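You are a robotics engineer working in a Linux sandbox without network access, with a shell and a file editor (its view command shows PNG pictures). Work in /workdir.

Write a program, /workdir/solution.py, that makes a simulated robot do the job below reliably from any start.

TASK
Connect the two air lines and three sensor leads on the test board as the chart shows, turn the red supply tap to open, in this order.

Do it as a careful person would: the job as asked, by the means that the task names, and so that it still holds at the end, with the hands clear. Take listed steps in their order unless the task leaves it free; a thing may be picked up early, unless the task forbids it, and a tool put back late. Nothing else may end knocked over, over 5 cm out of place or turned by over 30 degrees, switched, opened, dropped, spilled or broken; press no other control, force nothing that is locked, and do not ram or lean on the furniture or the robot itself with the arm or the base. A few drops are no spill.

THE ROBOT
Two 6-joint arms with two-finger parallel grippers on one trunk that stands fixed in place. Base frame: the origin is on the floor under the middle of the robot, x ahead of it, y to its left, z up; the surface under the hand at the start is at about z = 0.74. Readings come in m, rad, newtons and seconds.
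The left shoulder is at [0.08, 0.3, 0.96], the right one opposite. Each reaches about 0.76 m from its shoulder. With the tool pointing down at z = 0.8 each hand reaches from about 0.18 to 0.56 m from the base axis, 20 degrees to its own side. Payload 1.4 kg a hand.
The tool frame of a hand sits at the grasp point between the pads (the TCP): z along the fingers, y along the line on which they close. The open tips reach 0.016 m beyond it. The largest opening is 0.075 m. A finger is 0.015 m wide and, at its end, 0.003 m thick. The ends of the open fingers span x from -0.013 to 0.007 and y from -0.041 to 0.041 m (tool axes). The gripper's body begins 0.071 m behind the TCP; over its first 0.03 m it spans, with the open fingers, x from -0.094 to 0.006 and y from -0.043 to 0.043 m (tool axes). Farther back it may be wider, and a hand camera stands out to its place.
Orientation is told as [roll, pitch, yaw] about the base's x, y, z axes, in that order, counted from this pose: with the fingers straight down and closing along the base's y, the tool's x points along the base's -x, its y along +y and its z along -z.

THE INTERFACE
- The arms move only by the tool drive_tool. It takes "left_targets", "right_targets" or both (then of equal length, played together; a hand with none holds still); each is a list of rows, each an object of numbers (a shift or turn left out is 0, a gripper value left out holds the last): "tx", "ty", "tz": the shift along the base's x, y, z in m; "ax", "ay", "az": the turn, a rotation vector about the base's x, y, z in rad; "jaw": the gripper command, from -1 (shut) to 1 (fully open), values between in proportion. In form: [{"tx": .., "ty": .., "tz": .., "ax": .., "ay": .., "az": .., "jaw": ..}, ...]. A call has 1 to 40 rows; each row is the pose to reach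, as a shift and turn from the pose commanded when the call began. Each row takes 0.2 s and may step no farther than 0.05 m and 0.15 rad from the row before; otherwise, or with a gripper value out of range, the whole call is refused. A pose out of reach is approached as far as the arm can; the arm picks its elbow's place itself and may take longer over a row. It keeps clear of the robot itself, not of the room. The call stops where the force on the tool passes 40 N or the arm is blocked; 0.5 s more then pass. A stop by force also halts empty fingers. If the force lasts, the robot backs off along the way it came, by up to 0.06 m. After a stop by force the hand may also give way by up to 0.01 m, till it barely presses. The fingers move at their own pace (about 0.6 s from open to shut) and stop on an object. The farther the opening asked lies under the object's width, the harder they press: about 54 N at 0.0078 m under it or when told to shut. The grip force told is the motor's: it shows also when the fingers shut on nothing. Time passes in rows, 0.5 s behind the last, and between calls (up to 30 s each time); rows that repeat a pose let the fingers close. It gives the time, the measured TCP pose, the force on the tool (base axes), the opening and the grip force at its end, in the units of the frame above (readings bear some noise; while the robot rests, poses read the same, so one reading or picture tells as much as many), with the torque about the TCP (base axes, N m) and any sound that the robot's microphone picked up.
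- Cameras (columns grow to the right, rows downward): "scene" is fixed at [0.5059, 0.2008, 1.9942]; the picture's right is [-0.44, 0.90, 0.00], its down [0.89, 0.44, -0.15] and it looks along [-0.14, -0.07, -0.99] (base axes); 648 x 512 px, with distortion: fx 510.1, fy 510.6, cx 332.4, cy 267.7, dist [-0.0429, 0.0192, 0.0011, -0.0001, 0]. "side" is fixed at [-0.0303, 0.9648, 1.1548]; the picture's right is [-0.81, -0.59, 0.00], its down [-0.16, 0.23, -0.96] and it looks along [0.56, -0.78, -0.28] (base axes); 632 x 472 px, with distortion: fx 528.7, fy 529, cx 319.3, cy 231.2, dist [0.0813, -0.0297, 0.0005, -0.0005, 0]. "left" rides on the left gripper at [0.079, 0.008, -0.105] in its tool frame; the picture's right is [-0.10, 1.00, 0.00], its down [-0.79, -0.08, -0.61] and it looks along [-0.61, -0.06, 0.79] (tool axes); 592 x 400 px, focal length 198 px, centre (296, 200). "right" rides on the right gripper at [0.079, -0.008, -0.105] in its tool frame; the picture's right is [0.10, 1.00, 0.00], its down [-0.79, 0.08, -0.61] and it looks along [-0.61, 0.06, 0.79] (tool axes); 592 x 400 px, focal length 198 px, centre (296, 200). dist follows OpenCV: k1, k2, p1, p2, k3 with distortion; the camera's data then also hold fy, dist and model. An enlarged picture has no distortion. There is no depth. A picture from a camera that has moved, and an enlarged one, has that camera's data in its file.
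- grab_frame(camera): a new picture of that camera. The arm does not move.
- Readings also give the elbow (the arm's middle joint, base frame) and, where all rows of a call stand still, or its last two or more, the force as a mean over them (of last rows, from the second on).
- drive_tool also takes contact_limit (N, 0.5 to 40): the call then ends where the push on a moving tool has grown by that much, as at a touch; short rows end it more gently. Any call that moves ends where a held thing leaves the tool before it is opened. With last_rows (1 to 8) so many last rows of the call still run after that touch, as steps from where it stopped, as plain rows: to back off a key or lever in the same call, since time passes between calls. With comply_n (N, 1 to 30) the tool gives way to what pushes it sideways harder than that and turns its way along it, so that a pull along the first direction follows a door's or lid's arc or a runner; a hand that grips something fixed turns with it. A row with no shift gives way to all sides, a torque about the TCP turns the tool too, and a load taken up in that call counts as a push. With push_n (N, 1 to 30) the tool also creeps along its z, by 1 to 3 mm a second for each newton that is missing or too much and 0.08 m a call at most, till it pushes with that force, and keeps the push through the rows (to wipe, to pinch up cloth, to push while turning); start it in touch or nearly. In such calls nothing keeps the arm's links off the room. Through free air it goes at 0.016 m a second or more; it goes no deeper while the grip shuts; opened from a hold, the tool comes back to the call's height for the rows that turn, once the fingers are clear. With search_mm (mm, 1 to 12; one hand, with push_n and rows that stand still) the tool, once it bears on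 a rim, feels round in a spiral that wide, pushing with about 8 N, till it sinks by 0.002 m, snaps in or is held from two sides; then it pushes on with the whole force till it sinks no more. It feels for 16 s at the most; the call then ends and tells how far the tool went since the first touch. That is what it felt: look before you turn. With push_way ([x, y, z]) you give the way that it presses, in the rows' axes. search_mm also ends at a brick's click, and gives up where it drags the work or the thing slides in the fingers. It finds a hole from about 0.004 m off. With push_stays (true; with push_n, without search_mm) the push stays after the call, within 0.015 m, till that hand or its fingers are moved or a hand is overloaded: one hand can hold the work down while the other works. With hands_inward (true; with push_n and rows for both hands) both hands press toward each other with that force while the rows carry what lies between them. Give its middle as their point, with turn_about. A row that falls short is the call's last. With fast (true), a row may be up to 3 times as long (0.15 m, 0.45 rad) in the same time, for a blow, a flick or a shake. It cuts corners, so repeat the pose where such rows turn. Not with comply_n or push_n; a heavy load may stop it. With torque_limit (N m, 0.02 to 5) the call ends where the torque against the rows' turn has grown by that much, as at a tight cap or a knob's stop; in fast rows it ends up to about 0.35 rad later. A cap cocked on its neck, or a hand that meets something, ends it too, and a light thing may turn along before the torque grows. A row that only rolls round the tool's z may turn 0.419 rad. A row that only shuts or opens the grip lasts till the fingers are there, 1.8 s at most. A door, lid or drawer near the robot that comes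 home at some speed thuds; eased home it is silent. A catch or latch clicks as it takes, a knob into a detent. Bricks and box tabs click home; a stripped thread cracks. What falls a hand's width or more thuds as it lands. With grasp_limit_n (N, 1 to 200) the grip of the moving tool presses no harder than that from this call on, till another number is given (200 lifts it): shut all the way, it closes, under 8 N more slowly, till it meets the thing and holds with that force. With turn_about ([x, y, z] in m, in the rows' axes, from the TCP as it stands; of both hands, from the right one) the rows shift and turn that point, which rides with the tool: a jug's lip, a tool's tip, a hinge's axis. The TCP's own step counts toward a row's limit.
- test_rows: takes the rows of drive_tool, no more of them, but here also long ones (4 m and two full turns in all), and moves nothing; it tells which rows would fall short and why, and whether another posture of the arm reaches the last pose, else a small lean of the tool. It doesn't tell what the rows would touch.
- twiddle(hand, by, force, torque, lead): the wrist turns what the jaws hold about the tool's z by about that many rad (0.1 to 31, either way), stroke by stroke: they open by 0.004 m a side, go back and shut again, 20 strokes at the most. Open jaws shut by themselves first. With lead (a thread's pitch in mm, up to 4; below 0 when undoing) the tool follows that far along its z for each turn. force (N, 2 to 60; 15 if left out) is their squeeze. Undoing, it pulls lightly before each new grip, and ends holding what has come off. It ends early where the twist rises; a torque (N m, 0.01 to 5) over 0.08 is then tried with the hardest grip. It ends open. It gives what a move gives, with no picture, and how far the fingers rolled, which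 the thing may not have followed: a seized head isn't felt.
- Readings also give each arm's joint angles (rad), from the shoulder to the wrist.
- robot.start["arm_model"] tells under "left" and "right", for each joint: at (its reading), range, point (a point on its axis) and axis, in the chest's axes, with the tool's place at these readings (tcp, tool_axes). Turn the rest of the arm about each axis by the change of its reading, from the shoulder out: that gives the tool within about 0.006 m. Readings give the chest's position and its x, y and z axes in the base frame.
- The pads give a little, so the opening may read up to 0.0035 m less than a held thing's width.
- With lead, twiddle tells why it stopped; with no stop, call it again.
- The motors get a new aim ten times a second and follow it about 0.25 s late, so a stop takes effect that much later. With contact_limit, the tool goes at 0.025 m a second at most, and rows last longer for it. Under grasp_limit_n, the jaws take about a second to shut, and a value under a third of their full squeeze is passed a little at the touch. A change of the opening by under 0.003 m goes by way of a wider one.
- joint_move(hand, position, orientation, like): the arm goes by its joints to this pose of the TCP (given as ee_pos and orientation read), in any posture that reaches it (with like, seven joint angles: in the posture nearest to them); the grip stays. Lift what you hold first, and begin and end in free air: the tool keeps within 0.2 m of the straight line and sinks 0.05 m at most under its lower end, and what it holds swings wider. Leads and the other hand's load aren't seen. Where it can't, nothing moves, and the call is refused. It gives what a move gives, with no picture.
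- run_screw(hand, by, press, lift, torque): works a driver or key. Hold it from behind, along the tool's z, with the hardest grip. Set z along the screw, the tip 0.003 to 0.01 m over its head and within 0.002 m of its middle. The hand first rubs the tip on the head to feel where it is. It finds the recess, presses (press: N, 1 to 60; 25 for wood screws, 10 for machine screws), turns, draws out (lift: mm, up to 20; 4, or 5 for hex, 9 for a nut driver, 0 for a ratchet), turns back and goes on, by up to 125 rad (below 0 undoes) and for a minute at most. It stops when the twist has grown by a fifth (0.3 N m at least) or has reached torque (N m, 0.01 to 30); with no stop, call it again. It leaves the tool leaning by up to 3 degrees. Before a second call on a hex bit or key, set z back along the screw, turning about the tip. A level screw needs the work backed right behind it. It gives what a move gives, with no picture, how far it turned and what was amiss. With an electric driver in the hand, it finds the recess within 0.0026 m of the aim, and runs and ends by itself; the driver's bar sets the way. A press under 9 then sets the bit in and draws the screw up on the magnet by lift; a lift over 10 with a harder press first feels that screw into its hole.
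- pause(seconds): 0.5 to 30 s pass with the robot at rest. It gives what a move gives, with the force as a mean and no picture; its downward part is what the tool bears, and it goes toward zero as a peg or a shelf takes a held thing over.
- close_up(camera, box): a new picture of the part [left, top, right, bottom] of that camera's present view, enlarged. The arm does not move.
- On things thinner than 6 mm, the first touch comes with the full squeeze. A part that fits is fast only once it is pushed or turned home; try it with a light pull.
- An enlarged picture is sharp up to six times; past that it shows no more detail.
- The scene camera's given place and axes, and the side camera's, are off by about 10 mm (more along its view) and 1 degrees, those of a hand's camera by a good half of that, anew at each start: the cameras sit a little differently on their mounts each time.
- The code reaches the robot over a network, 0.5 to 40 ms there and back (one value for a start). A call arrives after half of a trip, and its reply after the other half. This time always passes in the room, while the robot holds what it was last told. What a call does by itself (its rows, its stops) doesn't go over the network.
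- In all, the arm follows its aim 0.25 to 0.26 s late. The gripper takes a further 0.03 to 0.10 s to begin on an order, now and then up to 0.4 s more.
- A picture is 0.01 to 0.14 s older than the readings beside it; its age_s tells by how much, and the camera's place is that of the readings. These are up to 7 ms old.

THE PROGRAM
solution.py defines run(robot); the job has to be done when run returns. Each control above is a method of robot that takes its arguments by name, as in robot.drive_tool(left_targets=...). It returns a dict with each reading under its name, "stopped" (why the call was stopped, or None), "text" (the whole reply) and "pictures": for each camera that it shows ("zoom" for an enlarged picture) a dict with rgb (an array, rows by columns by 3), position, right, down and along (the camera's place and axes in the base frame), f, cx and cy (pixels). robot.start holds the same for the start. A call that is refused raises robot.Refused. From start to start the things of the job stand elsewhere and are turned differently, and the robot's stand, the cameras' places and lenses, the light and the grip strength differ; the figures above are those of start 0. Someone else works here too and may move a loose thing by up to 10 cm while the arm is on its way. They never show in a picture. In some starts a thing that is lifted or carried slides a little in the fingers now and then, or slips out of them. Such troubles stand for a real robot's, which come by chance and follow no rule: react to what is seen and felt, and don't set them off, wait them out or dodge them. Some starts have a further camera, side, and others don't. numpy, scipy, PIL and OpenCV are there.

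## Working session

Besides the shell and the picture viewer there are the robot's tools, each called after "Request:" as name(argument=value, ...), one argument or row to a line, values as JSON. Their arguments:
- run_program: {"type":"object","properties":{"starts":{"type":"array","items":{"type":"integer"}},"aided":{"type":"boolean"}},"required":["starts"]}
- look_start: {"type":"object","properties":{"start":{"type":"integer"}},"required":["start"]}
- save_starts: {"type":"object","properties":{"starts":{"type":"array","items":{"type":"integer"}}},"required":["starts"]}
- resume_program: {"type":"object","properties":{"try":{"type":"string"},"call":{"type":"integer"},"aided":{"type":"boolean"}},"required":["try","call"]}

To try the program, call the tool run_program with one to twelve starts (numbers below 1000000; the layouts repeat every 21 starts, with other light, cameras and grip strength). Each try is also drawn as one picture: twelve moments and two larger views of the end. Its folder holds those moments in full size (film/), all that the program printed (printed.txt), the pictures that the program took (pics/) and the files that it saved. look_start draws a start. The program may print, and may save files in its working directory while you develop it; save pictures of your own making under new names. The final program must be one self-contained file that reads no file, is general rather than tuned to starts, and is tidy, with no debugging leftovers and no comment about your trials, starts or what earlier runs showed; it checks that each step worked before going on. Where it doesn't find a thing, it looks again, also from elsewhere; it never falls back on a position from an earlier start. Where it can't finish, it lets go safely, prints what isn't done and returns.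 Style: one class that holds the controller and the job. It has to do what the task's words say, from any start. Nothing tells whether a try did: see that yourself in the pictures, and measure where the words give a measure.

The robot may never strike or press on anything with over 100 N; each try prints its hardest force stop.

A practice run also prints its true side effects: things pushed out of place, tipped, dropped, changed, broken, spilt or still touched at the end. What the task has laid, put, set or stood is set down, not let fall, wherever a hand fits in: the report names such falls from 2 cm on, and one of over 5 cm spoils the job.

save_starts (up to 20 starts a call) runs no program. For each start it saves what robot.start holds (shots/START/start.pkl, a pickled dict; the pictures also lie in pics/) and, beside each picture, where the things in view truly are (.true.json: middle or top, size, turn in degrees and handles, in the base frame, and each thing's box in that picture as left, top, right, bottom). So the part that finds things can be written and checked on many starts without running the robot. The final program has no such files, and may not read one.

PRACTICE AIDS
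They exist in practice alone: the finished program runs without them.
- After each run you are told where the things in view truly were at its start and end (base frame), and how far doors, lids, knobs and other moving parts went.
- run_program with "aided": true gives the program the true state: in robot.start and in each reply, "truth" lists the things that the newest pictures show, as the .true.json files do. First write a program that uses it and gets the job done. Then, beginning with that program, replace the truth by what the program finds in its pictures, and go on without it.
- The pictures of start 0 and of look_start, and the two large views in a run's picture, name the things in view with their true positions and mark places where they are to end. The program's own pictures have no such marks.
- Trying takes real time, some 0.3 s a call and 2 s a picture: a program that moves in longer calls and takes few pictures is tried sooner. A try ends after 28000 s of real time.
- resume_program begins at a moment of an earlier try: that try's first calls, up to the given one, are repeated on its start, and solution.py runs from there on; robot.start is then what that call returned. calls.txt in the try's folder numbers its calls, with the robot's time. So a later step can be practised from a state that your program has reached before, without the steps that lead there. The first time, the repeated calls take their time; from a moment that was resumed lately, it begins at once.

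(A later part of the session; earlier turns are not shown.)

```bash
cd /workdir && cat src/d_ctl.py; sed -n 1,200p src/e_job.py
```

```text
class Setback(Exception):
    """A step did not work; the job may try it again."""


class BoardJob:
    """Moves the arms, looks through the hand cameras and does the job."""

    def __init__(self, robot):
        self.robot = robot
        self.now = robot.start
        self.sounds = ""
        self.seated = set()
        self.failures = []
        self.views = []
        self.curls = {}
        self.hoists = dict.fromkeys(CHART, 0)
        self.arms = {name: make_arm(robot.start, name) for name in ("left", "right")}
        for arm in self.arms.values():
            arm.aim = self.joints(arm)
            position, axes = self.pose(arm)
            view = make_view(robot.start["pictures"][arm.name])
            arm.camera = SimpleNamespace(eye=axes.T @ (view.eye - position), axes=view.axes @ axes, f=view.f, centre=view.centre + 0.5)

    # ------------------------------------------------------------------------------- moving

    def read_pose(self, arm):
        axes = Rotation.from_euler("xyz", self.now[f"{arm.name}_orientation"]).as_matrix() @ TOOL_DOWN
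        return np.array(self.now[f"{arm.name}_ee_pos"]), axes

    def joints(self, arm):
        """The joint angles at which the motors' model has the tool where it is read."""
        read = np.array(self.now[f"{arm.name}_joint angles"])[JOINTS]
        return solve(arm.motors, *self.read_pose(arm), read, (read - 0.3, read + 0.3))[0]

    def pose(self, arm):
        """Where the tool truly is, as far as that has been learnt."""
        return forward(arm, self.joints(arm))[:2]

    def width(self, arm):
        return self.now[f"{arm.name}_width"]

    def drive(self, arm, aims, opening=None, **options):
        """Plays joint aims as rows of the tool; tells whether they all ran."""
        steps, last = [], arm.aim
        for aim in aims:
            (before, before_axes, _), (after, after_axes, _) = forward(arm, last), forward(arm, aim)
            count = int(max(length(after - before) / 0.044, length(turn_vector(after_axes @ before_axes.T)) / 0.135)) + 1
            steps += [last + (aim - last) * (k + 1) / count for k in range(count)]
            last = aim
        for first in range(0, len(steps), 40):
            origin, origin_axes, _ = forward(arm.motors, arm.aim)
            rows = []
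            for aim in steps[first:first + 40]:
                position, axes, _ = forward(arm.motors, aim)
                numbers = np.r_[position - origin, turn_vector(axes @ origin_axes.T)].tolist()
                rows.append(dict(zip(("tx", "ty", "tz", "ax", "ay", "az"), numbers)))
                if opening is not None:
                    rows[-1]["jaw"] = 2 * opening / FULL_OPENING - 1
            self.now = self.robot.drive_tool(**{f"{arm.name}_targets": rows}, **options)
            self.sounds += str(self.now.get("heard", ""))
            arm.aim = aim
            if self.now["stopped"]:
                arm.aim, arm.aim_doubt[:] = self.joints(arm), LOST_AIM ** 2
                return False
        return True

    def move(self, arm, *poses, opening=None, pace=25 * MM, free=True, **options):
        """Takes the tool through these poses, leading each moving joint by its slack; tells whether it got through."""
        path = plan_path(arm, self.joints(arm), poses, pace)
        run_up = path - path[np.maximum(np.arange(len(path)) - 3, 0)]
        aims = list(path + arm.slack * np.clip(run_up / 0.002, -1, 1))
        done = self.drive(arm, aims[1:] + aims[-1:], opening, **options)
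        if done and free:
            dbg('  short', (path[-1] - self.joints(arm)) / MM, 'miss', (self.pose(arm)[0] - poses[-1][0]) / MM) if np.abs(path[-1] - self.joints(arm)).max() > 0.02 or length(self.pose(arm)[0] - poses[-1][0]) > 8 * MM else 0  #dbg
            learn_aim(arm, path[-1], self.joints(arm), run_up[-1])
        return done

    def travel(self, arm, position, axes, opening=None):
        """Moves an empty hand to a pose by way of a height that clears the board."""
        here, here_axes = self.pose(arm)
        poses = [(position, axes)]
        if length((position - here)[:2]) > 40 * MM or length(turn_vector(axes @ here_axes.T)) > 25 * DEG:
            if here[2] < CLEAR_Z - 10 * MM:
                self.move(arm, (np.r_[here[:2], CLEAR_Z], here_axes), pace=30 * MM)
            poses.insert(0, (np.r_[position[:2], max(position[2], CLEAR_Z)], axes))
        if not self.move(arm, *poses, opening=opening, pace=35 * MM):
            raise Setback(f"the {arm.name} hand met something on its way")

    def set_fingers(self, arm, opening):
        self.drive(arm, [arm.aim] * 4, opening)

    # ------------------------------------------------------------------------------ looking

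    def look(self, arm, point=None, zoom=1.0):
        """A picture from the hand's camera, enlarged round a point."""
        position, axes = self.pose(arm)
        if point is None:
            reply, key = self.robot.grab_frame(camera=arm.name), arm.name
        else:
            local = arm.camera.axes @ (axes.T @ (point - position) - arm.camera.eye)
            half = arm.camera.centre / zoom
            middle = np.clip(arm.camera.centre + arm.camera.f * local[:2] / max(local[2], 20 * MM),
                             half, 2 * arm.camera.centre - half)
            box = np.round(np.r_[middle - half, middle + half]).astype(int).tolist()
            reply, key = self.robot.close_up(camera=arm.name, box=box), "zoom"
        self.sounds += str(reply.get("heard", ""))
        view = make_view(reply["pictures"][key], arm.white)
        view.eye, view.axes = position + axes @ arm.camera.eye, arm.camera.axes @ axes.T
        hide_hand(view, position, axes, self.width(arm))
        return view

    def look_down(self, arm, point):
        """A wide picture of the table round a point, from as nearly above it as the arm reaches."""
        poses = []
        for pitch in np.array([0, 12, -12, 24, -24, 36]) * DEG:
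            axes = attitude(pitch)
            sight = attitude(pitch + 11 * DEG)[:, 2]
            position = np.r_[point[:2], TABLE_Z] + 0.27 * sight / sight[2] - axes @ arm.camera.eye
            poses.append((np.r_[position[:2], max(position[2], 0.895)], axes))
        self.travel(arm, *max(poses, key=lambda pose: min(spare_reach(arm, *pose), 0.15)), 0.0)
        return self.look(arm, np.r_[point[:2], TABLE_Z], 1.4)

    def sight_fingers(self, arm):
        """How far the camera sits off its given place, judged by where it sees the fingertips."""
        position, axes = self.pose(arm)
        tips = position + (FINGER_TIP + np.outer((-1, 1), Y) * (self.width(arm) / 2 + 1.8 * MM)) @ axes.T
        view = self.look(arm, tips.mean(0), 3.0)
        seen = find_fingertips(view, project(view, tips))
        if seen is None:
            return None
        rays = unit(ray(view, seen))
        across = np.eye(3) - rays[:, :, None] * rays[:, None, :]
        eye = np.linalg.solve(across.sum(0), np.einsum("nij,nj->i", across, tips))
        return axes.T @ (eye - view.eye), view.white

    def calibrate(self, arm):
        """Sets up a hand's camera over bare table; two openings must give the same result."""
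        for x, y in ((0.33, 0.14), (0.3, 0.06), (0.3, 0.24), (0.36, 0.34)):
            self.travel(arm, np.array([x, arm.side * y, 0.85]), attitude(-10 * DEG), FULL_OPENING)
            found = [self.sight_fingers(arm)]
            self.set_fingers(arm, 50 * MM)
            found.append(self.sight_fingers(arm))
            dbg('calibrate', arm.name, [f and f[0] / MM for f in found])  #dbg
            if all(found) and length(found[0][0] - found[1][0]) < 3.5 * MM:
                arm.camera.eye += 0.7 * found[0][0] + 0.3 * found[1][0]
                arm.white = found[0][1]
                return
        raise Setback(f"the {arm.name} camera does not see its fingertips")

    def socket(self, arm, name):
        origin, axes = arm.board
        return origin + axes[:, 1] * SOCKETS[name]

    def seat(self, arm, name):
        """The plug that belongs in a socket, as it lies when it is home."""
        colour, axis = LEAD_OF[name], arm.board[1][:, 0]
        return SimpleNamespace(colour=colour, rear=self.socket(arm, name) - plug_shape(colour).home * axis, axis=axis)

    def see_board(self, arm, view, board, near, doubt):
        """Updates where this arm has the board, from a guess; tells whether the picture bore it out."""
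        fit = fit_board(view, *board, near, doubt, self.seated)
        good = fit.count >= 35 and fit.share > 0.5 and (doubt < 25 * MM or faces_agree(view, fit.origin, fit.axes))
        dbg('board', fit.count, fit.share, fit.params[:3] / MM, turn_vector(fit.axes) / DEG, view=view, edges=fit.edges, good=fit.good, quiet=good and doubt < 20 * MM and fit.share > 0.65, extra=(board, near, doubt, set(self.seated), fit.origin, fit.axes))  #dbg
        if good:
            arm.board = fit.origin, fit.axes
            joints, (position, axes) = self.joints(arm), self.pose(arm)
            if all(np.abs(joints - sighting[0]).max() > 0.1 for sighting in arm.sightings):
                arm.sightings.append((joints, near, (fit.origin + fit.axes @ near - position) @ axes, axes.T @ fit.axes))
        return good

    def find_board(self, arm):
        """Finds the board where the other hand has seen it, or by its blue valve and orange sensors, then fits its face."""
        known = [other.board for other in self.arms.values() if other.board is not None]
        for x, y in ((0.42, 0.14), (0.38, 0.05), (0.4, 0.25), (0.45, -0.02)):
            self.travel(arm, np.array([x, y - 0.2 * (arm.side < 0), 0.9]), attitude(15 * DEG), 0.0)
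            view = self.look(arm)
            for origin, axes in known + guess_board(view):
                near = Y * np.clip((view.eye - origin) @ axes[:, 1], -0.25, 0.05)
                if self.see_board(arm, self.look(arm, origin + axes @ near, 2.0), (origin, axes), near, 30 * MM):
                    return
        raise Setback("the test board was not found")

    def study_board(self, arm):
        """Looks at the board in several postures, which shows where the arm truly is in each."""
        inner, outer = ("A", "OPEN") if arm.side > 0 else ("X3", "JAW")
        for name, outward, above, pitch, yaw in ((inner, 0, 45, 26, 0), (inner, -50, 50, 26, 35), (inner, 0, 115, -5, 0),
                                                 (outer, 50, 115, 5, 0), (outer, 90, 45, 26, -40), (outer, 30, 45, 34, 0)):
            correct_arm(arm)
            place = self.socket(arm, name) + np.array([-70, arm.side * outward, above]) * MM
            self.travel(arm, place, attitude(pitch * DEG, arm.side * yaw * DEG), 60 * MM)
            view = self.look(arm, self.socket(arm, name), 2.2)
            self.see_board(arm, view, arm.board, SOCKETS[name] * Y, (30 if len(arm.sightings) < 3 else 15) * MM)
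        if len(arm.sightings) < 4:
            arm.sightings, arm.board = [], None
            raise Setback("the test board does not show clearly")

    def see_socket(self, arm, name, doubt=8 * MM):
        """Fits the board round a socket and returns the picture."""
        view = self.look(arm, arm.board[0] + arm.board[1][:, 1] * np.clip(SOCKETS[name], -0.335, 0.1), 2.2)
        if arm.held:
            hide_plug(view, self.held_plug(arm))
        if not any(self.see_board(arm, view, arm.board, SOCKETS[name] * Y, reach) for reach in (doubt, 30 * MM)):
            raise Setback(f"socket {name} is not to be seen")
        return view

    # ------------------------------------------------------------------------ loose plugs

    def loose_plugs(self, colour):
        """How many plugs of this lead are not home yet."""
        return sum(name not in self.seated for name in CHART[colour][1:])

    def is_seat(self, arm, view, colour, point, axis):
        """Whether something seen here is one of the plugs that are home."""
        seats = [self.seat(arm, name) for name in CHART[colour][1:] if name in self.seated]
        return any(off_sight(view, point, middle_of(seat)) < 14 * MM and axis @ seat.axis > 0.9 for seat in seats)

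    def may_be_loose(self, arm, view, colour, point, axis):
        """Whether something seen here is neither a part of the board nor a plug that is home."""
        return (not self.is_seat(arm, view, colour, point, axis)
                and board_clearance(arm.board, np.linspace(view.eye, point, 80)) > -6 * MM)

    def beside_board(self, arm, ahead, out):
        """The place of a plug on the table, counted from the front corner at this arm's end of the board."""
        return np.array([arm.board[0][0] + ahead, arm.board[0][1] + BOARD_ENDS[arm.name] + arm.side * out, table_level(arm) + PLUG_RADIUS])

    def sight_loose(self, arm, wide, colour, plugs):
        """Adds the loose plugs of this colour that show in a wide picture to the list, after a closer look."""
        floor = table_level(arm) + PLUG_RADIUS
        done = [middle_of(plug) for plug in plugs if plug.colour == colour]
        looks = 0
        for rear, axis in plug_spots(wide, colour, floor):
            spot = rear + 11 * MM * axis
            if looks == 3 or sum(plug.colour == colour for plug in plugs) >= self.loose_plugs(colour):
                break
            if any(off_sight(wide, spot, other) < 22 * MM for other in done) or not self.may_be_loose(arm, wide, colour, spot, axis):
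                continue
            view = self.look(arm, spot, 4.5)
            done, looks = done + [spot], looks + 1
            for plug in find_plugs(view, colour, floor):
                known = any(other.colour == colour and off_sight(view, middle_of(plug), middle_of(other)) < 11 * MM for other in plugs)
                dbg('found', colour, plug.rear / MM, bearing(plug.axis) / DEG, plug.score, 'known' * known, 'not loose' * (not self.may_be_loose(arm, view, colour, middle_of(plug), plug.axis)), view=view, plug=plug, quiet=known)  #dbg
                if plug.score > 0.62 and not known and self.may_be_loose(arm, view, colour, middle_of(plug), plug.axis):
                    plug.grip = plan_grip(arm, plug, self.seated)
                    plug.clutter = clutter(view, plug, PLUG_RADIUS, PICK_OPENING)
                    plugs.append(plug)
                    done.append(middle_of(plug))

    def survey(self, arm, colours):
        """Looks over the table for the loose plugs of these colours, the best one to take first.

        A lead keeps its bend. Its curl is +1 where it bends round to the left of a plug and -1 where to the right.
        """
        correct_arm(arm)
        plugs, self.views = [], []
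        for ahead, out in ((-65, 90), (120, 110), (-110, -110), (30, 220), (150, -40), (-160, 130), (-120, -300)):
            self.views.append(self.look_down(arm, self.beside_board(arm, ahead * MM, out * MM)))
            dbg('wide', view=self.views[-1], quiet=True)  #dbg
            for colour in colours:
                self.sight_loose(arm, self.views[-1], colour, plugs)
            if len(plugs) >= sum(map(self.loose_plugs, colours)):
                break
        areas = np.array([[sum(covered(view, arm.board, colour, other) for view in self.views) for other in colours] for colour in colours])
        under = dict(zip(colours, np.sum((areas - areas.T) / (areas + areas.T + 20), 1)))
        for plug in plugs:
            mates = [other for other in plugs if other.colour == plug.colour and other is not plug]
            plug.curl = np.copysign(1, np.cross(plug.axis, mates[0].rear - plug.rear)[2]) if mates else arm.side
            plug.cost = ((plug.grip.cost if plug.grip else 200) + 300 * arm.side * plug.rear[1] + 200 * plug.rear[0] + 40 * under[plug.colour]
                         + 40 * (plug.curl != arm.side) + 25 * np.sum(plug.clutter > 0.1) ** 2 + 40 * (1 - plug.score) + 30 * self.tries_at(plug))
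        dbg('plans', len(self.views), areas, [(p.colour, p.cost, p.clutter, p.grip and (p.grip.cost, np.array(p.grip.way) / DEG)) for p in plugs], 'truth', [tr(c) for c in colours])  #dbg
        return sorted(plugs, key=lambda plug: plug.cost)

    def tries_at(self, thing):
        """How often this plug or stretch of lead has been tried in vain where it lies."""
        return sum(colour == thing.colour and length(place - thing.rear) < 20 * MM for colour, place in self.failures)

    def sight_plug(self, arm, plug, zoom, within):
        """Sees a loose plug afresh from where the hand is now."""
        view = self.look(arm, middle_of(plug), zoom)
        near = [other for other in find_plugs(view, plug.colour, table_level(arm) + PLUG_RADIUS, plug)
                if off_sight(view, other.rear, plug.rear) < within and other.axis @ plug.axis > 0.8
                and not self.is_seat(arm, view, plug.colour, middle_of(other), other.axis)]
        if not near:
            dbg('lost', tr(plug.colour), view=view, plug=plug)  #dbg
            raise Setback(f"the {plug.colour} plug is not where it was")
        plug = min(near, key=lambda other: off_sight(view, other.rear, plug.rear) - 10 * MM * other.score)
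        plug.clutter = clutter(view, plug, PLUG_RADIUS, PICK_OPENING)
        dbg('sight', plug.rear / MM, bearing(plug.axis) / DEG, plug.axis[2] / DEG, plug.score, 'clutter', plug.clutter, view=view, plug=plug, quiet=zoom > 3)  #dbg
        return plug

    def hover(self, arm, plug):
        """Brings the open fingers over a plug and sees it from there."""
        position, axes = grip_pose(plug, *plug.grip.way)
        self.travel(arm, position + 45 * MM * Z, axes, PICK_OPENING)
        seen = self.sight_plug(arm, plug, 2.5, 35 * MM)
        seen.grip = plan_grip(arm, seen, self.seated)
        return seen

    def pick(self, arm, plug):
        """Closes in on a plug by sight and grips its barrel; a finger keeps close to it where something lies beside it."""
        way = plug.grip.way
        left, right = np.where(plug.clutter > 0.1, 2 * MM, PICK_OPENING / 2 - PLUG_RADIUS)

        def pose(height):
            position, axes = grip_pose(plug, *way)
            return position + (left - right) / 2 * unit(np.cross(Z, plug.axis)) + height * Z, axes

        for _ in range(3):
            self.move(arm, pose(18 * MM), opening=2 * PLUG_RADIUS + left + right)
            plug = self.sight_plug(arm, plug, 4.0, 15 * MM)
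            if abs((self.pose(arm)[0] - pose(0)[0]) @ np.cross(Z, plug.axis)) < min(left, right):
                break
        for _ in range(3):
            self.move(arm, pose(5 * MM), pose(0), pace=8 * MM, free=False)
            view = self.look(arm, middle_of(plug), 4.0)
            plug = refine_plug(view, plug.colour, plug.rear, plug.axis, table_level(arm) + PLUG_RADIUS, 1.5 * MM)
            if plug.score < 0.5:
                plug = self.sight_plug(arm, plug, 4.0, 15 * MM)
            miss = (self.pose(arm)[0] - pose(0)[0]) @ turn(bearing(plug.axis) * Z)
            dbg('grip miss', miss / MM, plug.axis[2] / DEG, plug.score, plug.rear[2] / MM, np.array(self.now[arm.name + '_wrist_force']), view=view, plug=plug)  #dbg
            if np.all(np.abs(miss) < np.array([3.5, 4.5, 2.5]) * MM) or miss[2] > 10 * MM:
                break
        if length(miss * (1, 0.6, 1)) > 7 * MM:
            raise Setback(f"the fingers do not get round the {plug.colour} plug")
        self.grip_barrel(arm, plug)

    # ------------------------------------------------------------------------ loose leads

    def follow(self, arm, colour, start, angle, levels):
        """Stretches of a lead that lie free, each with its distance from the start, found by following the lead."""
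        parts, first = [], 0
        for _ in range(4):
            view = self.look_down(arm, start + 60 * MM * heading(angle))
            path = trace_lead(view, colour, start, angle, levels[first:])
            dbg('trace', colour, first, len(path), path[-1] / MM, view=view, marks=path[::2])  #dbg
            for k in range(2, len(path) - 2):
                axis = heading(bearing(path[k + 2] - path[k - 2]))
                part = SimpleNamespace(colour=colour, rear=path[k] - 11 * MM * axis, axis=axis, along=(first + k) * LEAD_STEP)
                centre_lead(view, part)
                part.clutter = clutter(view, part, LEAD_RADIUS + 1.5 * MM, PINCH_OPENING).max()
                if path[k, 0] > FRONT_LIMIT and part.score > 0.5:
                    parts.append(part)
            if len(path) < 6 or path[-1, 0] < FRONT_LIMIT or first + len(path) >= len(levels):
                break
            onward = path[-1] + np.outer(np.arange(1, 7), path[-1] - path[-2])
            if in_sight(view, project(view, onward)).all():
                break
            start, angle, first = path[-3], bearing(path[-1] - path[-4]), first + len(path) - 3
        return parts

    def choose_stretch(self, arm, plug):
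        """The stretch of a lead nearest its plug that can be gripped."""
        colour = plug.colour
        parts = self.follow(arm, colour, plug.rear - BOOT_LENGTH * plug.axis, bearing(-plug.axis), np.full(32, table_level(arm) + LEAD_RADIUS))
        for part in parts:
            part.rear, part.axis, part.rest = part.rear + 22 * MM * part.axis, -part.axis, part.along + BOOT_LENGTH
        best = None
        for part in sorted(parts, key=lambda part: part.rest):
            part.cost = 0.5 * abs(part.rest - 25 * MM) / MM + 300 * part.clutter + 40 * (1 - part.score) + 25 * self.tries_at(part)
            if best is None or part.cost < best.cost:
                part.grip = plan_grip(arm, part, self.seated, PINCH_OPENING)
                if part.grip and (best is None or part.cost + part.grip.cost < best.cost):
                    part.cost, best = part.cost + part.grip.cost, part
        if best is None:
            raise Setback(f"the {colour} lead lies free nowhere near its plug")
        return best

    def tug(self, arm, plug):
        """Draws a plug that the fingers cannot get at into the open by its lead."""
        colour, part = plug.colour, self.choose_stretch(arm, plug)
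        dbg('===== TUG', colour, middle_of(part) / MM, bearing(part.axis) / DEG, 'rest', part.rest / MM, 'clutter', part.clutter, np.array(part.grip.way) / DEG, tr(colour))  #dbg
        self.failures.append((colour, part.rear))
        for height in (45 * MM, 14 * MM):
            position, axes = grip_pose(part, *part.grip.way)
            self.travel(arm, position + height * Z, axes, PINCH_OPENING)
            view = self.look(arm, middle_of(part), 2.5)
            centre_lead(view, part)
            dbg('stretch', middle_of(part) / MM, bearing(part.axis) / DEG, part.score, view=view, marks=[part.rear, middle_of(part)])  #dbg
            if part.score < 0.45:
                raise Setback(f"the {colour} lead is not where it was")
        position, axes = grip_pose(part, *part.grip.way)
        self.move(arm, (position + 5 * MM * Z, axes), (position - 4 * MM * Z, axes), pace=8 * MM, free=False)
        dbg('pinch', (self.pose(arm)[0] - position) / MM, np.array(self.now[arm.name + '_wrist_force']), view=self.look(arm, middle_of(part), 2.5))  #dbg
        self.take_hold(arm, plug, (1.5 * MM, 10.5 * MM))
        self.lay_down(arm, self.drag)
        dbg('tugged', tr(colour))  #dbg

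    # ------------------------------------------------------------------------- held plugs

    def take_hold(self, arm, plug, widths):
        """Shuts the fingers on a plug or its lead, which must leave them between these widths apart."""
        self.set_fingers(arm, 0.0)
        position, axes = self.pose(arm)
        arm.held = SimpleNamespace(colour=plug.colour, rear=axes.T @ (plug.rear - position), axis=axes.T @ plug.axis,
                                   widths=widths, taken=position)
        dbg('hold', self.width(arm) / MM, quiet=widths[0] > 0.01)  #dbg
        self.check_grip(arm)

    def grip_barrel(self, arm, plug):
        """Shuts the fingers on a plug, which centres it between them."""
        self.take_hold(arm, plug, (10.5 * MM, 16.5 * MM))
        arm.held.rear, arm.held.axis = arm.held.rear * (1, 0, 1), unit(arm.held.axis * (1, 0, 1))

    def check_grip(self, arm):
        if not arm.held.widths[0] < self.width(arm) < arm.held.widths[1]:
```

```bash
cd /workdir && sed -n 200,600p src/e_job.py; cat src/f_run.py
```

```text
        if not arm.held.widths[0] < self.width(arm) < arm.held.widths[1]:
            dbg('width', self.width(arm) / MM, view=self.look(arm, self.pose(arm)[0], 2.0))  #dbg
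            raise Setback(f"the fingers do not hold the {arm.held.colour} lead")

    def held_plug(self, arm):
        position, axes = self.pose(arm)
        return SimpleNamespace(colour=arm.held.colour, rear=position + axes @ arm.held.rear, axis=axes @ arm.held.axis)

    def measure_held(self, arm):
        """Measures how the plug lies in the fingers."""
        position, axes = self.pose(arm)
        plug = self.held_plug(arm)
        view = self.look(arm, plug.rear + 15 * MM * plug.axis, 6.0)
        fit = fit_held(view, plug.colour, plug.rear, plug.axis)
        dbg('held', axes.T @ (fit.rear - position) / MM, np.arctan2(*(axes.T @ fit.axis * [-1, 1, 1])[[2, 0]]) / DEG, 'was', arm.held.rear / MM, np.arctan2(arm.held.axis[2], -arm.held.axis[0]) / DEG, fit.score, fit.share, self.width(arm) / MM, view=view, plug=fit)  #dbg
        if fit.share < 0.2:
            raise Setback(f"the {plug.colour} plug sits badly in the fingers")
        arm.held.rear, arm.held.axis = axes.T @ (fit.rear - position), axes.T @ fit.axis

    def socket_pose(self, arm, name, tip, roll):
        """The tool's pose at which the held plug points into a socket, its tip at this place in the board's axes."""
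        rear = self.socket(arm, name) + arm.board[1] @ (tip - plug_shape(arm.held.colour).tip * X)
        return holding_pose(arm.held, rear, arm.board[1] @ turn(roll * X))

    def socket_roll(self, arm, name):
        """The least roll about the plug at which the arm can work at this socket."""
        rolls = np.arange(-30, 31, 5) * DEG
        spares = [min(spare_reach(arm, *self.socket_pose(arm, name, depth * X, roll)) for depth in (-30 * MM, 15 * MM)) for roll in rolls]
        dbg('spares', np.array(spares)) if spares[6] < 0.35 else 0  #dbg
        return rolls[np.argmax(np.minimum(spares, 0.35) - 0.2 * np.abs(rolls))]

    def tip_offset(self, arm, name):
        """Where the held plug's tip is from a socket, in the board's axes."""
        plug = self.held_plug(arm)
        return (plug.rear + plug_shape(plug.colour).tip * plug.axis - self.socket(arm, name)) @ arm.board[1]

    def drag(self, arm, goal, goal_axes):
        """Takes the held plug round the board's end and along its front to a pose.

        It goes backward close to the table, whose friction keeps the lead's other plug from rolling away.
        """
        position, axes = self.pose(arm)
        corner = self.beside_board(arm, -15 * MM, 60 * MM)
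        plug = arm.held.rear + np.outer((0, 25 * MM, 50 * MM), arm.held.axis)
        points = np.vstack([hand_points(arm, 15 * MM), plug])
        low = [position + 7 * MM * Z]
        if position[0] > corner[0]:
            low.append(np.array([position[0], arm.side * max(arm.side * position[1], arm.side * corner[1]), low[0][2]]))
        if position[0] > goal[0] + 15 * MM:
            low.append(np.r_[goal[0] + 5 * MM, low[-1][1:]])
        above = np.vstack([plug @ axes.T + height * Z for height in np.arange(0, 50, 12) * MM])
        while board_clearance(arm.board, low[-1] + above, self.seated) < 3 * MM and low[-1][0] > 0.22:
            low.append(low[-1] - 10 * MM * X)
        share = min(50 * MM / length((goal - low[-1])[:2]), 0.5)
        for lane, rise in product(goal[2] + np.array([0, 8, 16, 24, 36, 50, 65, 80]) * MM, (share, 0)):
            poses = [(np.r_[low[-1][:2] + rise * (goal - low[-1])[:2], lane], axes), (np.r_[goal[:2], lane], goal_axes)]
            path = [forward(arm, joints) for joints in plan_path(arm, posture(arm, low[-1], axes)[0], poses, 10 * MM)]
            clear = [board_clearance(arm.board, place + points @ turned.T, self.seated) for place, turned, _ in path]
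            if np.all(clear >= np.minimum(clear[0] - 2 * MM + 2 * MM * np.arange(len(clear)), 8 * MM)):
                break
        dbg('lane', (lane - goal[2]) / MM, len(low), rise)  #dbg
        self.carry(arm, *[(place, axes) for place in low], *poses, (goal, goal_axes), pace=LEAD_PACE)

    def carry(self, arm, *poses, pace):
        arrived = self.move(arm, *poses, pace=pace)
        dbg('carried', tr(arm.held.colour))  #dbg
        self.check_grip(arm)
        if not arrived:
            raise Setback(f"the {arm.held.colour} lead is caught on something")

    def crowding(self, colour, spot):
        """The share of the table round a spot that the other leads covered in the last wide pictures."""
        patch = spot + np.array(list(product(np.arange(-30, 31, 5), np.arange(-30, 31, 5), [0]))) * MM
        shares = [0.0]
        for view in self.views:
            pixels = project(view, patch)
            shares.append(np.mean(sample(other_leads(view, colour), pixels) * in_sight(view, pixels)))
        return max(shares)

    def landing(self, arm, goal):
        """An open spot from which the held lead is laid out toward this place, on the side that it curls to.

        Each time that a lead is laid out anew, it is kept farther from the table's front edge.
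        """
        colour, corner = arm.held.colour, np.r_[goal[:2], table_level(arm) + PLUG_RADIUS]
        best_x = goal[0] + min(20 + 80 * self.hoists[colour], 140) * MM
        spots = [corner + np.array([ahead, self.curls[colour] * aside, 0]) * MM for ahead, aside in product(range(-20, 141, 20), range(160, 361, 20))]

        def cost(spot):
            line = np.linspace(spot, goal - 40 * MM * X, 30)
            barred = (abs(spot[1]) > SIDE_LIMIT, length((spot - arm.points[0])[:2]) > HOIST_REACH, board_clearance(arm.board, line) < 10 * MM)
            return (sum(barred) + abs(length(spot - goal) - 0.32) + 0.6 * abs(spot[0] - best_x)
                    + 0.3 * self.crowding(colour, line[7] - 30 * MM * X) + 3 * max(50 * MM - board_clearance(arm.board, line[:8], self.seated), 0))

        return min(spots, key=cost)

    def hoist(self, arm, goal, goal_axes):
        """Lifts the held plug till its lead hangs free of everything, then lays the lead out on the way to a pose."""
        position, axes = self.pose(arm)
        spot, level = self.landing(arm, goal), table_level(arm)
        dbg('hoist', spot / MM, self.crowding(arm.held.colour, spot))  #dbg
        self.carry(arm, (np.r_[position[:2], CLEAR_Z], axes), *[aloft(arm, position, z) for z in (1.0, 1.15, HOIST_Z)], pace=2 * LEAD_PACE)
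        dbg('aloft', [tr(c) for c in CHART if CHART[c][0] == arm.name])  #dbg
        self.carry(arm, aloft(arm, spot, HOIST_Z), aloft(arm, spot, level + LEAD_LENGTH + 90 * MM), pace=2 * LEAD_PACE)
        way = (goal - spot) * (1, 1, 0)
        laying = [aloft(arm, spot + share * way, level + LEAD_LENGTH + 80 * MM - share * length(way)) for share in (0.2, 0.6, 1)]
        self.carry(arm, *laying, (np.r_[goal[:2], CLEAR_Z], goal_axes), (goal, goal_axes), pace=1.6 * LEAD_PACE)
        self.hoists[arm.held.colour] += 1

    def line_up(self, arm, name, roll, spot):
        """Brings the plug's tip to a spot on the socket's mouth, each time from a little way back and with the last miss taken off the aim."""
        trim = np.zeros(3)
        for tries in range(8):
            self.move(arm, self.socket_pose(arm, name, spot + trim + RUN_IN, roll), pace=8 * MM, free=tries == 0)
            if tries % 4 == 0:
                self.check_grip(arm)
                self.measure_held(arm)
                self.see_socket(arm, name)
            self.move(arm, self.socket_pose(arm, name, spot + trim, roll), pace=8 * MM, free=False)
            self.see_socket(arm, name)
            error = spot - self.tip_offset(arm, name)
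            dbg('tip', self.tip_offset(arm, name) / MM, (self.held_plug(arm).axis @ arm.board[1])[1:] / DEG)  #dbg
            if error[0] < -3 * MM or (error[0] < 3.5 * MM and length(error[1:]) < (0.8 + 0.1 * tries) * MM):
                return
            trim = np.clip(trim + np.clip(error, -3 * MM, 3 * MM) * (0.3, 0.6, 0.6), -4 * MM, 4 * MM)

    def press(self, arm, newtons, rows):
        """Pushes the held plug along the sockets' axis, or pulls it, with a force that has no sideways part."""
        joints = self.joints(arm)
        _, axes, jacobian = forward(arm, joints)
        way = arm.board[1][:, 0] * np.sign(newtons)
        torques = jacobian.T @ np.r_[way, np.cross(axes @ (arm.held.rear + 40 * MM * arm.held.axis), way)] * abs(newtons)
        lead = np.clip(np.linalg.solve(jacobian, np.r_[way, 0, 0, 0]), -1, 1) * arm.slack
        aim = joints + lead + torques / STIFFNESS
        self.drive(arm, list(np.linspace(arm.aim, aim, rows + 1)[1:]) + [aim])

    def push_home(self, arm, name):
        """Pushes the held plug till it is heard to latch, or else draws it back; tells whether it latched.

        A plug that has missed stops on the board's face, which shows how far from the camera it is held.
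        """
        self.sounds, depth = "", -np.inf
        for newtons in (12, 20, 27, 27, 27):
            self.press(arm, newtons, 3)
            self.check_grip(arm)
            if "snap" in self.sounds:
                dbg('snap', newtons, tr(arm.held.colour))  #dbg
                break
            if newtons > 12:
                self.see_socket(arm, name)
                depth, before = self.tip_offset(arm, name)[0], depth
                dbg('pressed', newtons, self.tip_offset(arm, name) / MM, np.array(self.now[arm.name + '_wrist_force']), tr(arm.held.colour))  #dbg
                if depth < before + 0.7 * MM:
                    break
        self.press(arm, 0, 3)
        if "snap" in self.sounds:
            return True
        self.withdraw(arm, name)
        if abs(depth) > 5 * MM:
            raise Setback(f"the {arm.held.colour} plug does not go home in this grip")
        sight = arm.held.rear - arm.camera.eye
        arm.held.rear = arm.held.rear - 0.7 * depth * sight / (sight @ arm.held.axis)
        return False

    def withdraw(self, arm, name):
        """Draws the held plug straight back, harder each time, until its tip is clear of the board."""
        position, axes = self.pose(arm)
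        way, clear = arm.board[1][:, 0], max(self.tip_offset(arm, name)[0], 0) + 3 * MM
        for pull in clear + np.array([6, 20, 34, 46]) * MM:
            self.move(arm, (position - pull * way, axes), pace=6 * MM, free=False)
            dbg('pulled', pull / MM, (position - self.pose(arm)[0]) / MM, self.sounds[-8:], tr(LEAD_OF[name]), quiet=pull < clear + 10 * MM)  #dbg
            if (position - self.pose(arm)[0]) @ way > clear:
                return self.check_grip(arm)
        self.press(arm, 0, 3)
        raise Setback(f"the plug in {name} does not come out with a light pull")

    def unplug(self, arm, name):
        """Takes a plug out of its socket again and keeps it in the hand."""
        grip = plan_grip(arm, self.seat(arm, name), self.seated - {name})
        dbg('===== UNPLUG', name, grip and np.array(grip.way) / DEG, tr(LEAD_OF[name]))  #dbg
        if not grip:
            raise Setback(f"the plug in {name} cannot be gripped")
        for height in (45 * MM, 18 * MM):
            position, axes = grip_pose(self.seat(arm, name), *grip.way)
            self.travel(arm, position + height * Z, axes, PICK_OPENING)
            self.see_socket(arm, name, 20 * MM)
        self.move(arm, grip_pose(self.seat(arm, name), *grip.way), pace=8 * MM)
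        self.see_socket(arm, name)
        self.grip_barrel(arm, self.seat(arm, name))
        self.withdraw(arm, name)
        self.seated.discard(name)

    def insert(self, arm, name, bring):
        """Brings the held plug to its socket in this way and latches it there."""
        roll = self.socket_roll(arm, name)
        bring(arm, *self.socket_pose(arm, name, np.array([-28, 0, 10]) * MM, roll))
        self.see_socket(arm, name, 20 * MM)
        for spot in MOUTH_SPOTS:
            self.line_up(arm, name, roll, spot)
            if self.push_home(arm, name):
                return self.seated.add(name)
        raise Setback(f"the {arm.held.colour} plug did not latch in {name}")

    def release(self, arm):
        """Opens the fingers and lifts them off."""
        self.set_fingers(arm, max(28 * MM, self.width(arm)))
        arm.held = None
        position, axes = self.pose(arm)
        self.move(arm, (position + np.array([-8, 0, 28]) * MM, axes), pace=12 * MM)

    def resting_pose(self, arm):
        """The tool's pose that puts the held plug on open table, turned toward the board, as far as its lead allows."""
        plug, places = self.held_plug(arm), []
        seats = [self.seat(arm, name) for name in CHART[plug.colour][1:] if name in self.seated]
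        for ahead, out in product((-70, -100, -130), range(-330, 151, 30)):
            spot = SimpleNamespace(colour=plug.colour, rear=self.beside_board(arm, ahead * MM, out * MM), axis=X)
            cost = (0.1 * abs(out - 60) + 0.2 * abs(ahead + 80) + 250 * length(spot.rear - plug.rear)
                    + 400 * self.crowding(plug.colour, spot.rear) + 40 * self.tries_at(spot))
            places += [(cost + (0.5 * abs(angle) + 0.2 * abs(wrap(angle - bearing(plug.axis)))) / DEG, angle, spot.rear)
                       for angle in np.arange(-165, 181, 15) * DEG]
        points = np.vstack([hand_points(arm, FREEING_OPENING), arm.held.rear + np.outer((0, 25 * MM, 55 * MM), arm.held.axis)])
        for _, angle, rear in sorted(places, key=lambda place: place[0]):
            position, axes = holding_pose(arm.held, rear, turn(angle * Z))
            needs = [length(position - 40 * MM * heading(angle) - seat.rear + 40 * MM * seat.axis) + 85 * MM for seat in seats]
            if (position[0] > FRONT_LIMIT + 20 * MM and max(needs, default=0) < LEAD_LENGTH and spare_reach(arm, position, axes) > 0.02
                    and clearance(arm, position + points @ axes.T, self.seated) > 10 * MM):
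                dbg('rest', rear / MM, angle / DEG)  #dbg
                return position, axes
        raise Setback(f"there is no room for the {plug.colour} plug")

    def lay_down(self, arm, bring):
        """Sets the held plug down where it can be gripped well."""
        position, axes = self.resting_pose(arm)
        bring(arm, position + 25 * MM * Z, axes)
        self.move(arm, (position - 2 * MM * Z, axes), pace=6 * MM, free=False)
        self.press(arm, 0, 2)
        self.set_fingers(arm, FREEING_OPENING)

    def let_go(self, arm):
        """Leaves the hand empty and off the work, setting down what it still holds."""
        if arm.held and self.width(arm) > arm.held.widths[0] and length(self.pose(arm)[0] - arm.held.taken) > 10 * MM:
            try:
                self.lay_down(arm, self.drag)
            except Setback:
                position, axes = self.pose(arm)
                self.move(arm, (np.r_[position[:2], arm.held.taken[2]], axes), free=False, contact_limit=8)
        self.release(arm)

    # ---------------------------------------------------------------------------- the job

    def is_home(self, arm, name):
        """Whether a socket's plug is seen in it, from one place or another."""
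        for place in np.array([[-45, 0, 60], [-55, 20, 55], [-50, -20, 75]]) * MM:
            self.travel(arm, self.socket(arm, name) + place, attitude(15 * DEG), 60 * MM)
            with suppress(Setback):
                self.see_socket(arm, name)
            seat = self.seat(arm, name)
            view = self.look(arm, middle_of(seat), 3.0)
            fit = fit_plug(view, seat.colour, seat.rear, seat.axis, (6 * MM, 6 * MM, 6 * MM, 6 * DEG, 6 * DEG))
            off = (fit.rear - seat.rear) @ arm.board[1]
            dbg('home', name, off / MM, fit.score, fit.share, view=view, plug=fit)  #dbg
            if fit.share > 0.4 and off[0] > -8 * MM and length(off[1:]) < 6 * MM:
                return True
        return False

    def next_colours(self, arm):
        """The leads to go on with: one that is begun, unless it has failed far more often than the others."""
        fails = {colour: sum(failure[0] == colour for failure in self.failures) // 5
                 for colour in CHART if CHART[colour][0] == arm.name and self.loose_plugs(colour)}
        colours = [colour for colour in fails if fails[colour] == min(fails.values())]
        return [colour for colour in colours if self.loose_plugs(colour) == 1][:1] or colours

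    def connect_next(self, arm):
        """Puts one more plug into its socket, or else brings one into the open."""
        colours = self.next_colours(arm)
        plugs = self.survey(arm, colours)
        plug = plugs[0] if plugs else SimpleNamespace(colour=colours[0], rear=np.zeros(3), grip=None)
        tries = self.tries_at(plug)
        self.failures.append((plug.colour, plug.rear))
        home = [name for name in CHART[plug.colour][1:] if name in self.seated]
        seen = self.hover(arm, plug) if plug.grip and tries % 3 < 2 else None
        if seen and seen.grip:
            if not home:
                self.curls[plug.colour] = plug.curl
            self.connect(arm, seen, self.drag if home else self.hoist)
            self.failures.pop()
        elif home:
            self.unplug(arm, home[0])
            self.curls[plug.colour] *= -1
            self.insert(arm, home[0], self.hoist)
        elif plugs:
            self.tug(arm, plug)
        else:
            raise Setback(f"no {plug.colour} plug is to be seen")
        self.release(arm)

    def connect(self, arm, plug, bring):
        """Picks a plug up and latches it in its socket, or lays it down where a better grip is to be had."""
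        names = [name for name in CHART[plug.colour][1:] if name not in self.seated]
        if self.curls[plug.colour] != arm.side:
            names.sort(key=lambda name: -arm.side * SOCKETS[name])
        dbg('=====', plug.colour, names[0], plug.rear / MM, bearing(plug.axis) / DEG, plug.clutter, 'inward' * int(self.curls[plug.colour] != arm.side), bring.__name__, 'regrip' * (not plug.grip.direct))  #dbg
        self.pick(arm, plug)
        entered = [name for name in names if length(self.tip_offset(arm, name) - 5 * MM * X) < 12 * MM]
        if entered:
            self.see_socket(arm, entered[0])
            self.withdraw(arm, entered[0])
            self.insert(arm, entered[0], self.drag)
        elif plug.grip.direct:
            self.insert(arm, names[0], bring)
        else:
            self.lay_down(arm, bring)

    def connect_leads(self, arm):
        """Takes one step toward having the leads on this arm's side connected; tells whether they are seen to be."""
        names = {name for name, colour in LEAD_OF.items() if CHART[colour][0] == arm.name}
        if arm.white is None:
            self.calibrate(arm)
        if arm.board is None:
            self.find_board(arm)
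            self.study_board(arm)
        if not names <= self.seated:
            self.connect_next(arm)
            return False
        self.seated -= {name for name in sorted(names, key=SOCKETS.get) if not self.is_home(arm, name)}
        return names <= self.seated

    def sight_tap(self, arm, middle, angle):
        view = self.look(arm, middle, 3.0)
        fit = fit_tap(view, middle, angle)
        dbg('tap', fit.middle / MM, fit.angle / DEG, fit.share, [(t['centre'], t['now']) for t in DBG.truth or [] if 'tap' in t['name']], view=view, edges=fit.edges, good=fit.good)  #dbg
        if fit.share < 0.4:
            raise Setback("the tap is not to be seen")
        return fit.middle, fit.angle

    def read_tap(self, arm, turned):
        """Where the tap's bar is and how far it has turned, looked for near this turn first."""
        self.travel(arm, arm.board[0] + np.array([15, 0, 100]) * MM, attitude(10 * DEG), FULL_OPENING)
        view = self.look(arm, arm.board[0] + arm.board[1] @ TAP_MIDDLE * 0.5, 1.8)
        self.see_board(arm, view, arm.board, np.zeros(3), 20 * MM)
        square = bearing(arm.board[1][:, 0])
        middle, angle = self.sight_tap(arm, arm.board[0] + arm.board[1] @ TAP_MIDDLE, square + turned)
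        dbg('tap on board', (middle - arm.board[0]) @ arm.board[1] / MM, (angle - square) / DEG)  #dbg
        return middle, angle - square

    def open_tap(self, arm):
        """Turns the tap a quarter turn anticlockwise; tells whether it is seen to be open."""
        turned = 0.0
        for _ in range(3):
            middle, turned = self.read_tap(arm, turned)
            if turned > 85 * DEG:
                return True
            angle = bearing(arm.board[1][:, 0]) + turned
            position, axes = tap_pose(middle, angle)
            self.travel(arm, position + 25 * MM * Z, axes, 40 * MM)
            middle, angle = self.sight_tap(arm, middle, angle)
            self.move(arm, tap_pose(middle, angle), pace=10 * MM)
            self.set_fingers(arm, 0.0)
            dbg('tap width', self.width(arm) / MM, self.pose(arm)[0] / MM)  #dbg
            position, axes = self.pose(arm)
            swings = [turn(share * (94 * DEG - turned) * Z) for share in np.linspace(0.1, 1, 10)]
            self.move(arm, *[(middle + swing @ (position - middle), swing @ axes) for swing in swings], pace=30 * MM, free=False)
            dbg('turned', turn_vector(self.pose(arm)[1] @ axes.T) / DEG, np.array(self.now[arm.name + '_torque']), np.array(self.now[arm.name + '_wrist_force']))  #dbg
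            turned += turn_vector(self.pose(arm)[1] @ axes.T)[2]
            self.release(arm)
        return False

    def park(self, arm):
        self.travel(arm, np.array([0.33, arm.side * 0.45, 0.92]), attitude(0), FULL_OPENING)
        return True

    def persist(self, arm, step, tries):
        """Repeats a step till it tells of success, leaving the hand empty after each setback."""
        for _ in range(tries):
            try:
                if step(arm):
                    return True
            except (Setback, self.robot.Refused) as setback:
                dbg('SETBACK', setback)  #dbg
                print(f"Setback: {setback}.")
                with suppress(self.robot.Refused):
                    self.let_go(arm)
        return False

    def work(self):
        """Air lines, sensor leads, then the tap, which stays shut unless every plug is home."""
        left, right = self.arms["left"], self.arms["right"]
        for arm, plugs in ((left, 4), (right, 6)):
            self.persist(arm, self.connect_leads, plugs + SPARE_TRIES)
            self.persist(arm, self.park, 2)
            dbg('SEATED', sorted(self.seated))  #dbg
        opened = self.seated == set(SOCKETS) and self.persist(left, self.connect_leads, 4) and self.persist(left, self.open_tap, 3)
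        self.persist(left, self.park, 2)
        dbg('TAP', opened)  #dbg
        for name in sorted(set(SOCKETS) - self.seated):
            print(f"Not done: the {LEAD_OF[name]} plug is not in socket {name}.")
        print("Done: all leads are connected and the tap is open." if opened else "Not done: the supply tap is not open.")


def run(robot):
    BoardJob(robot).work()
```

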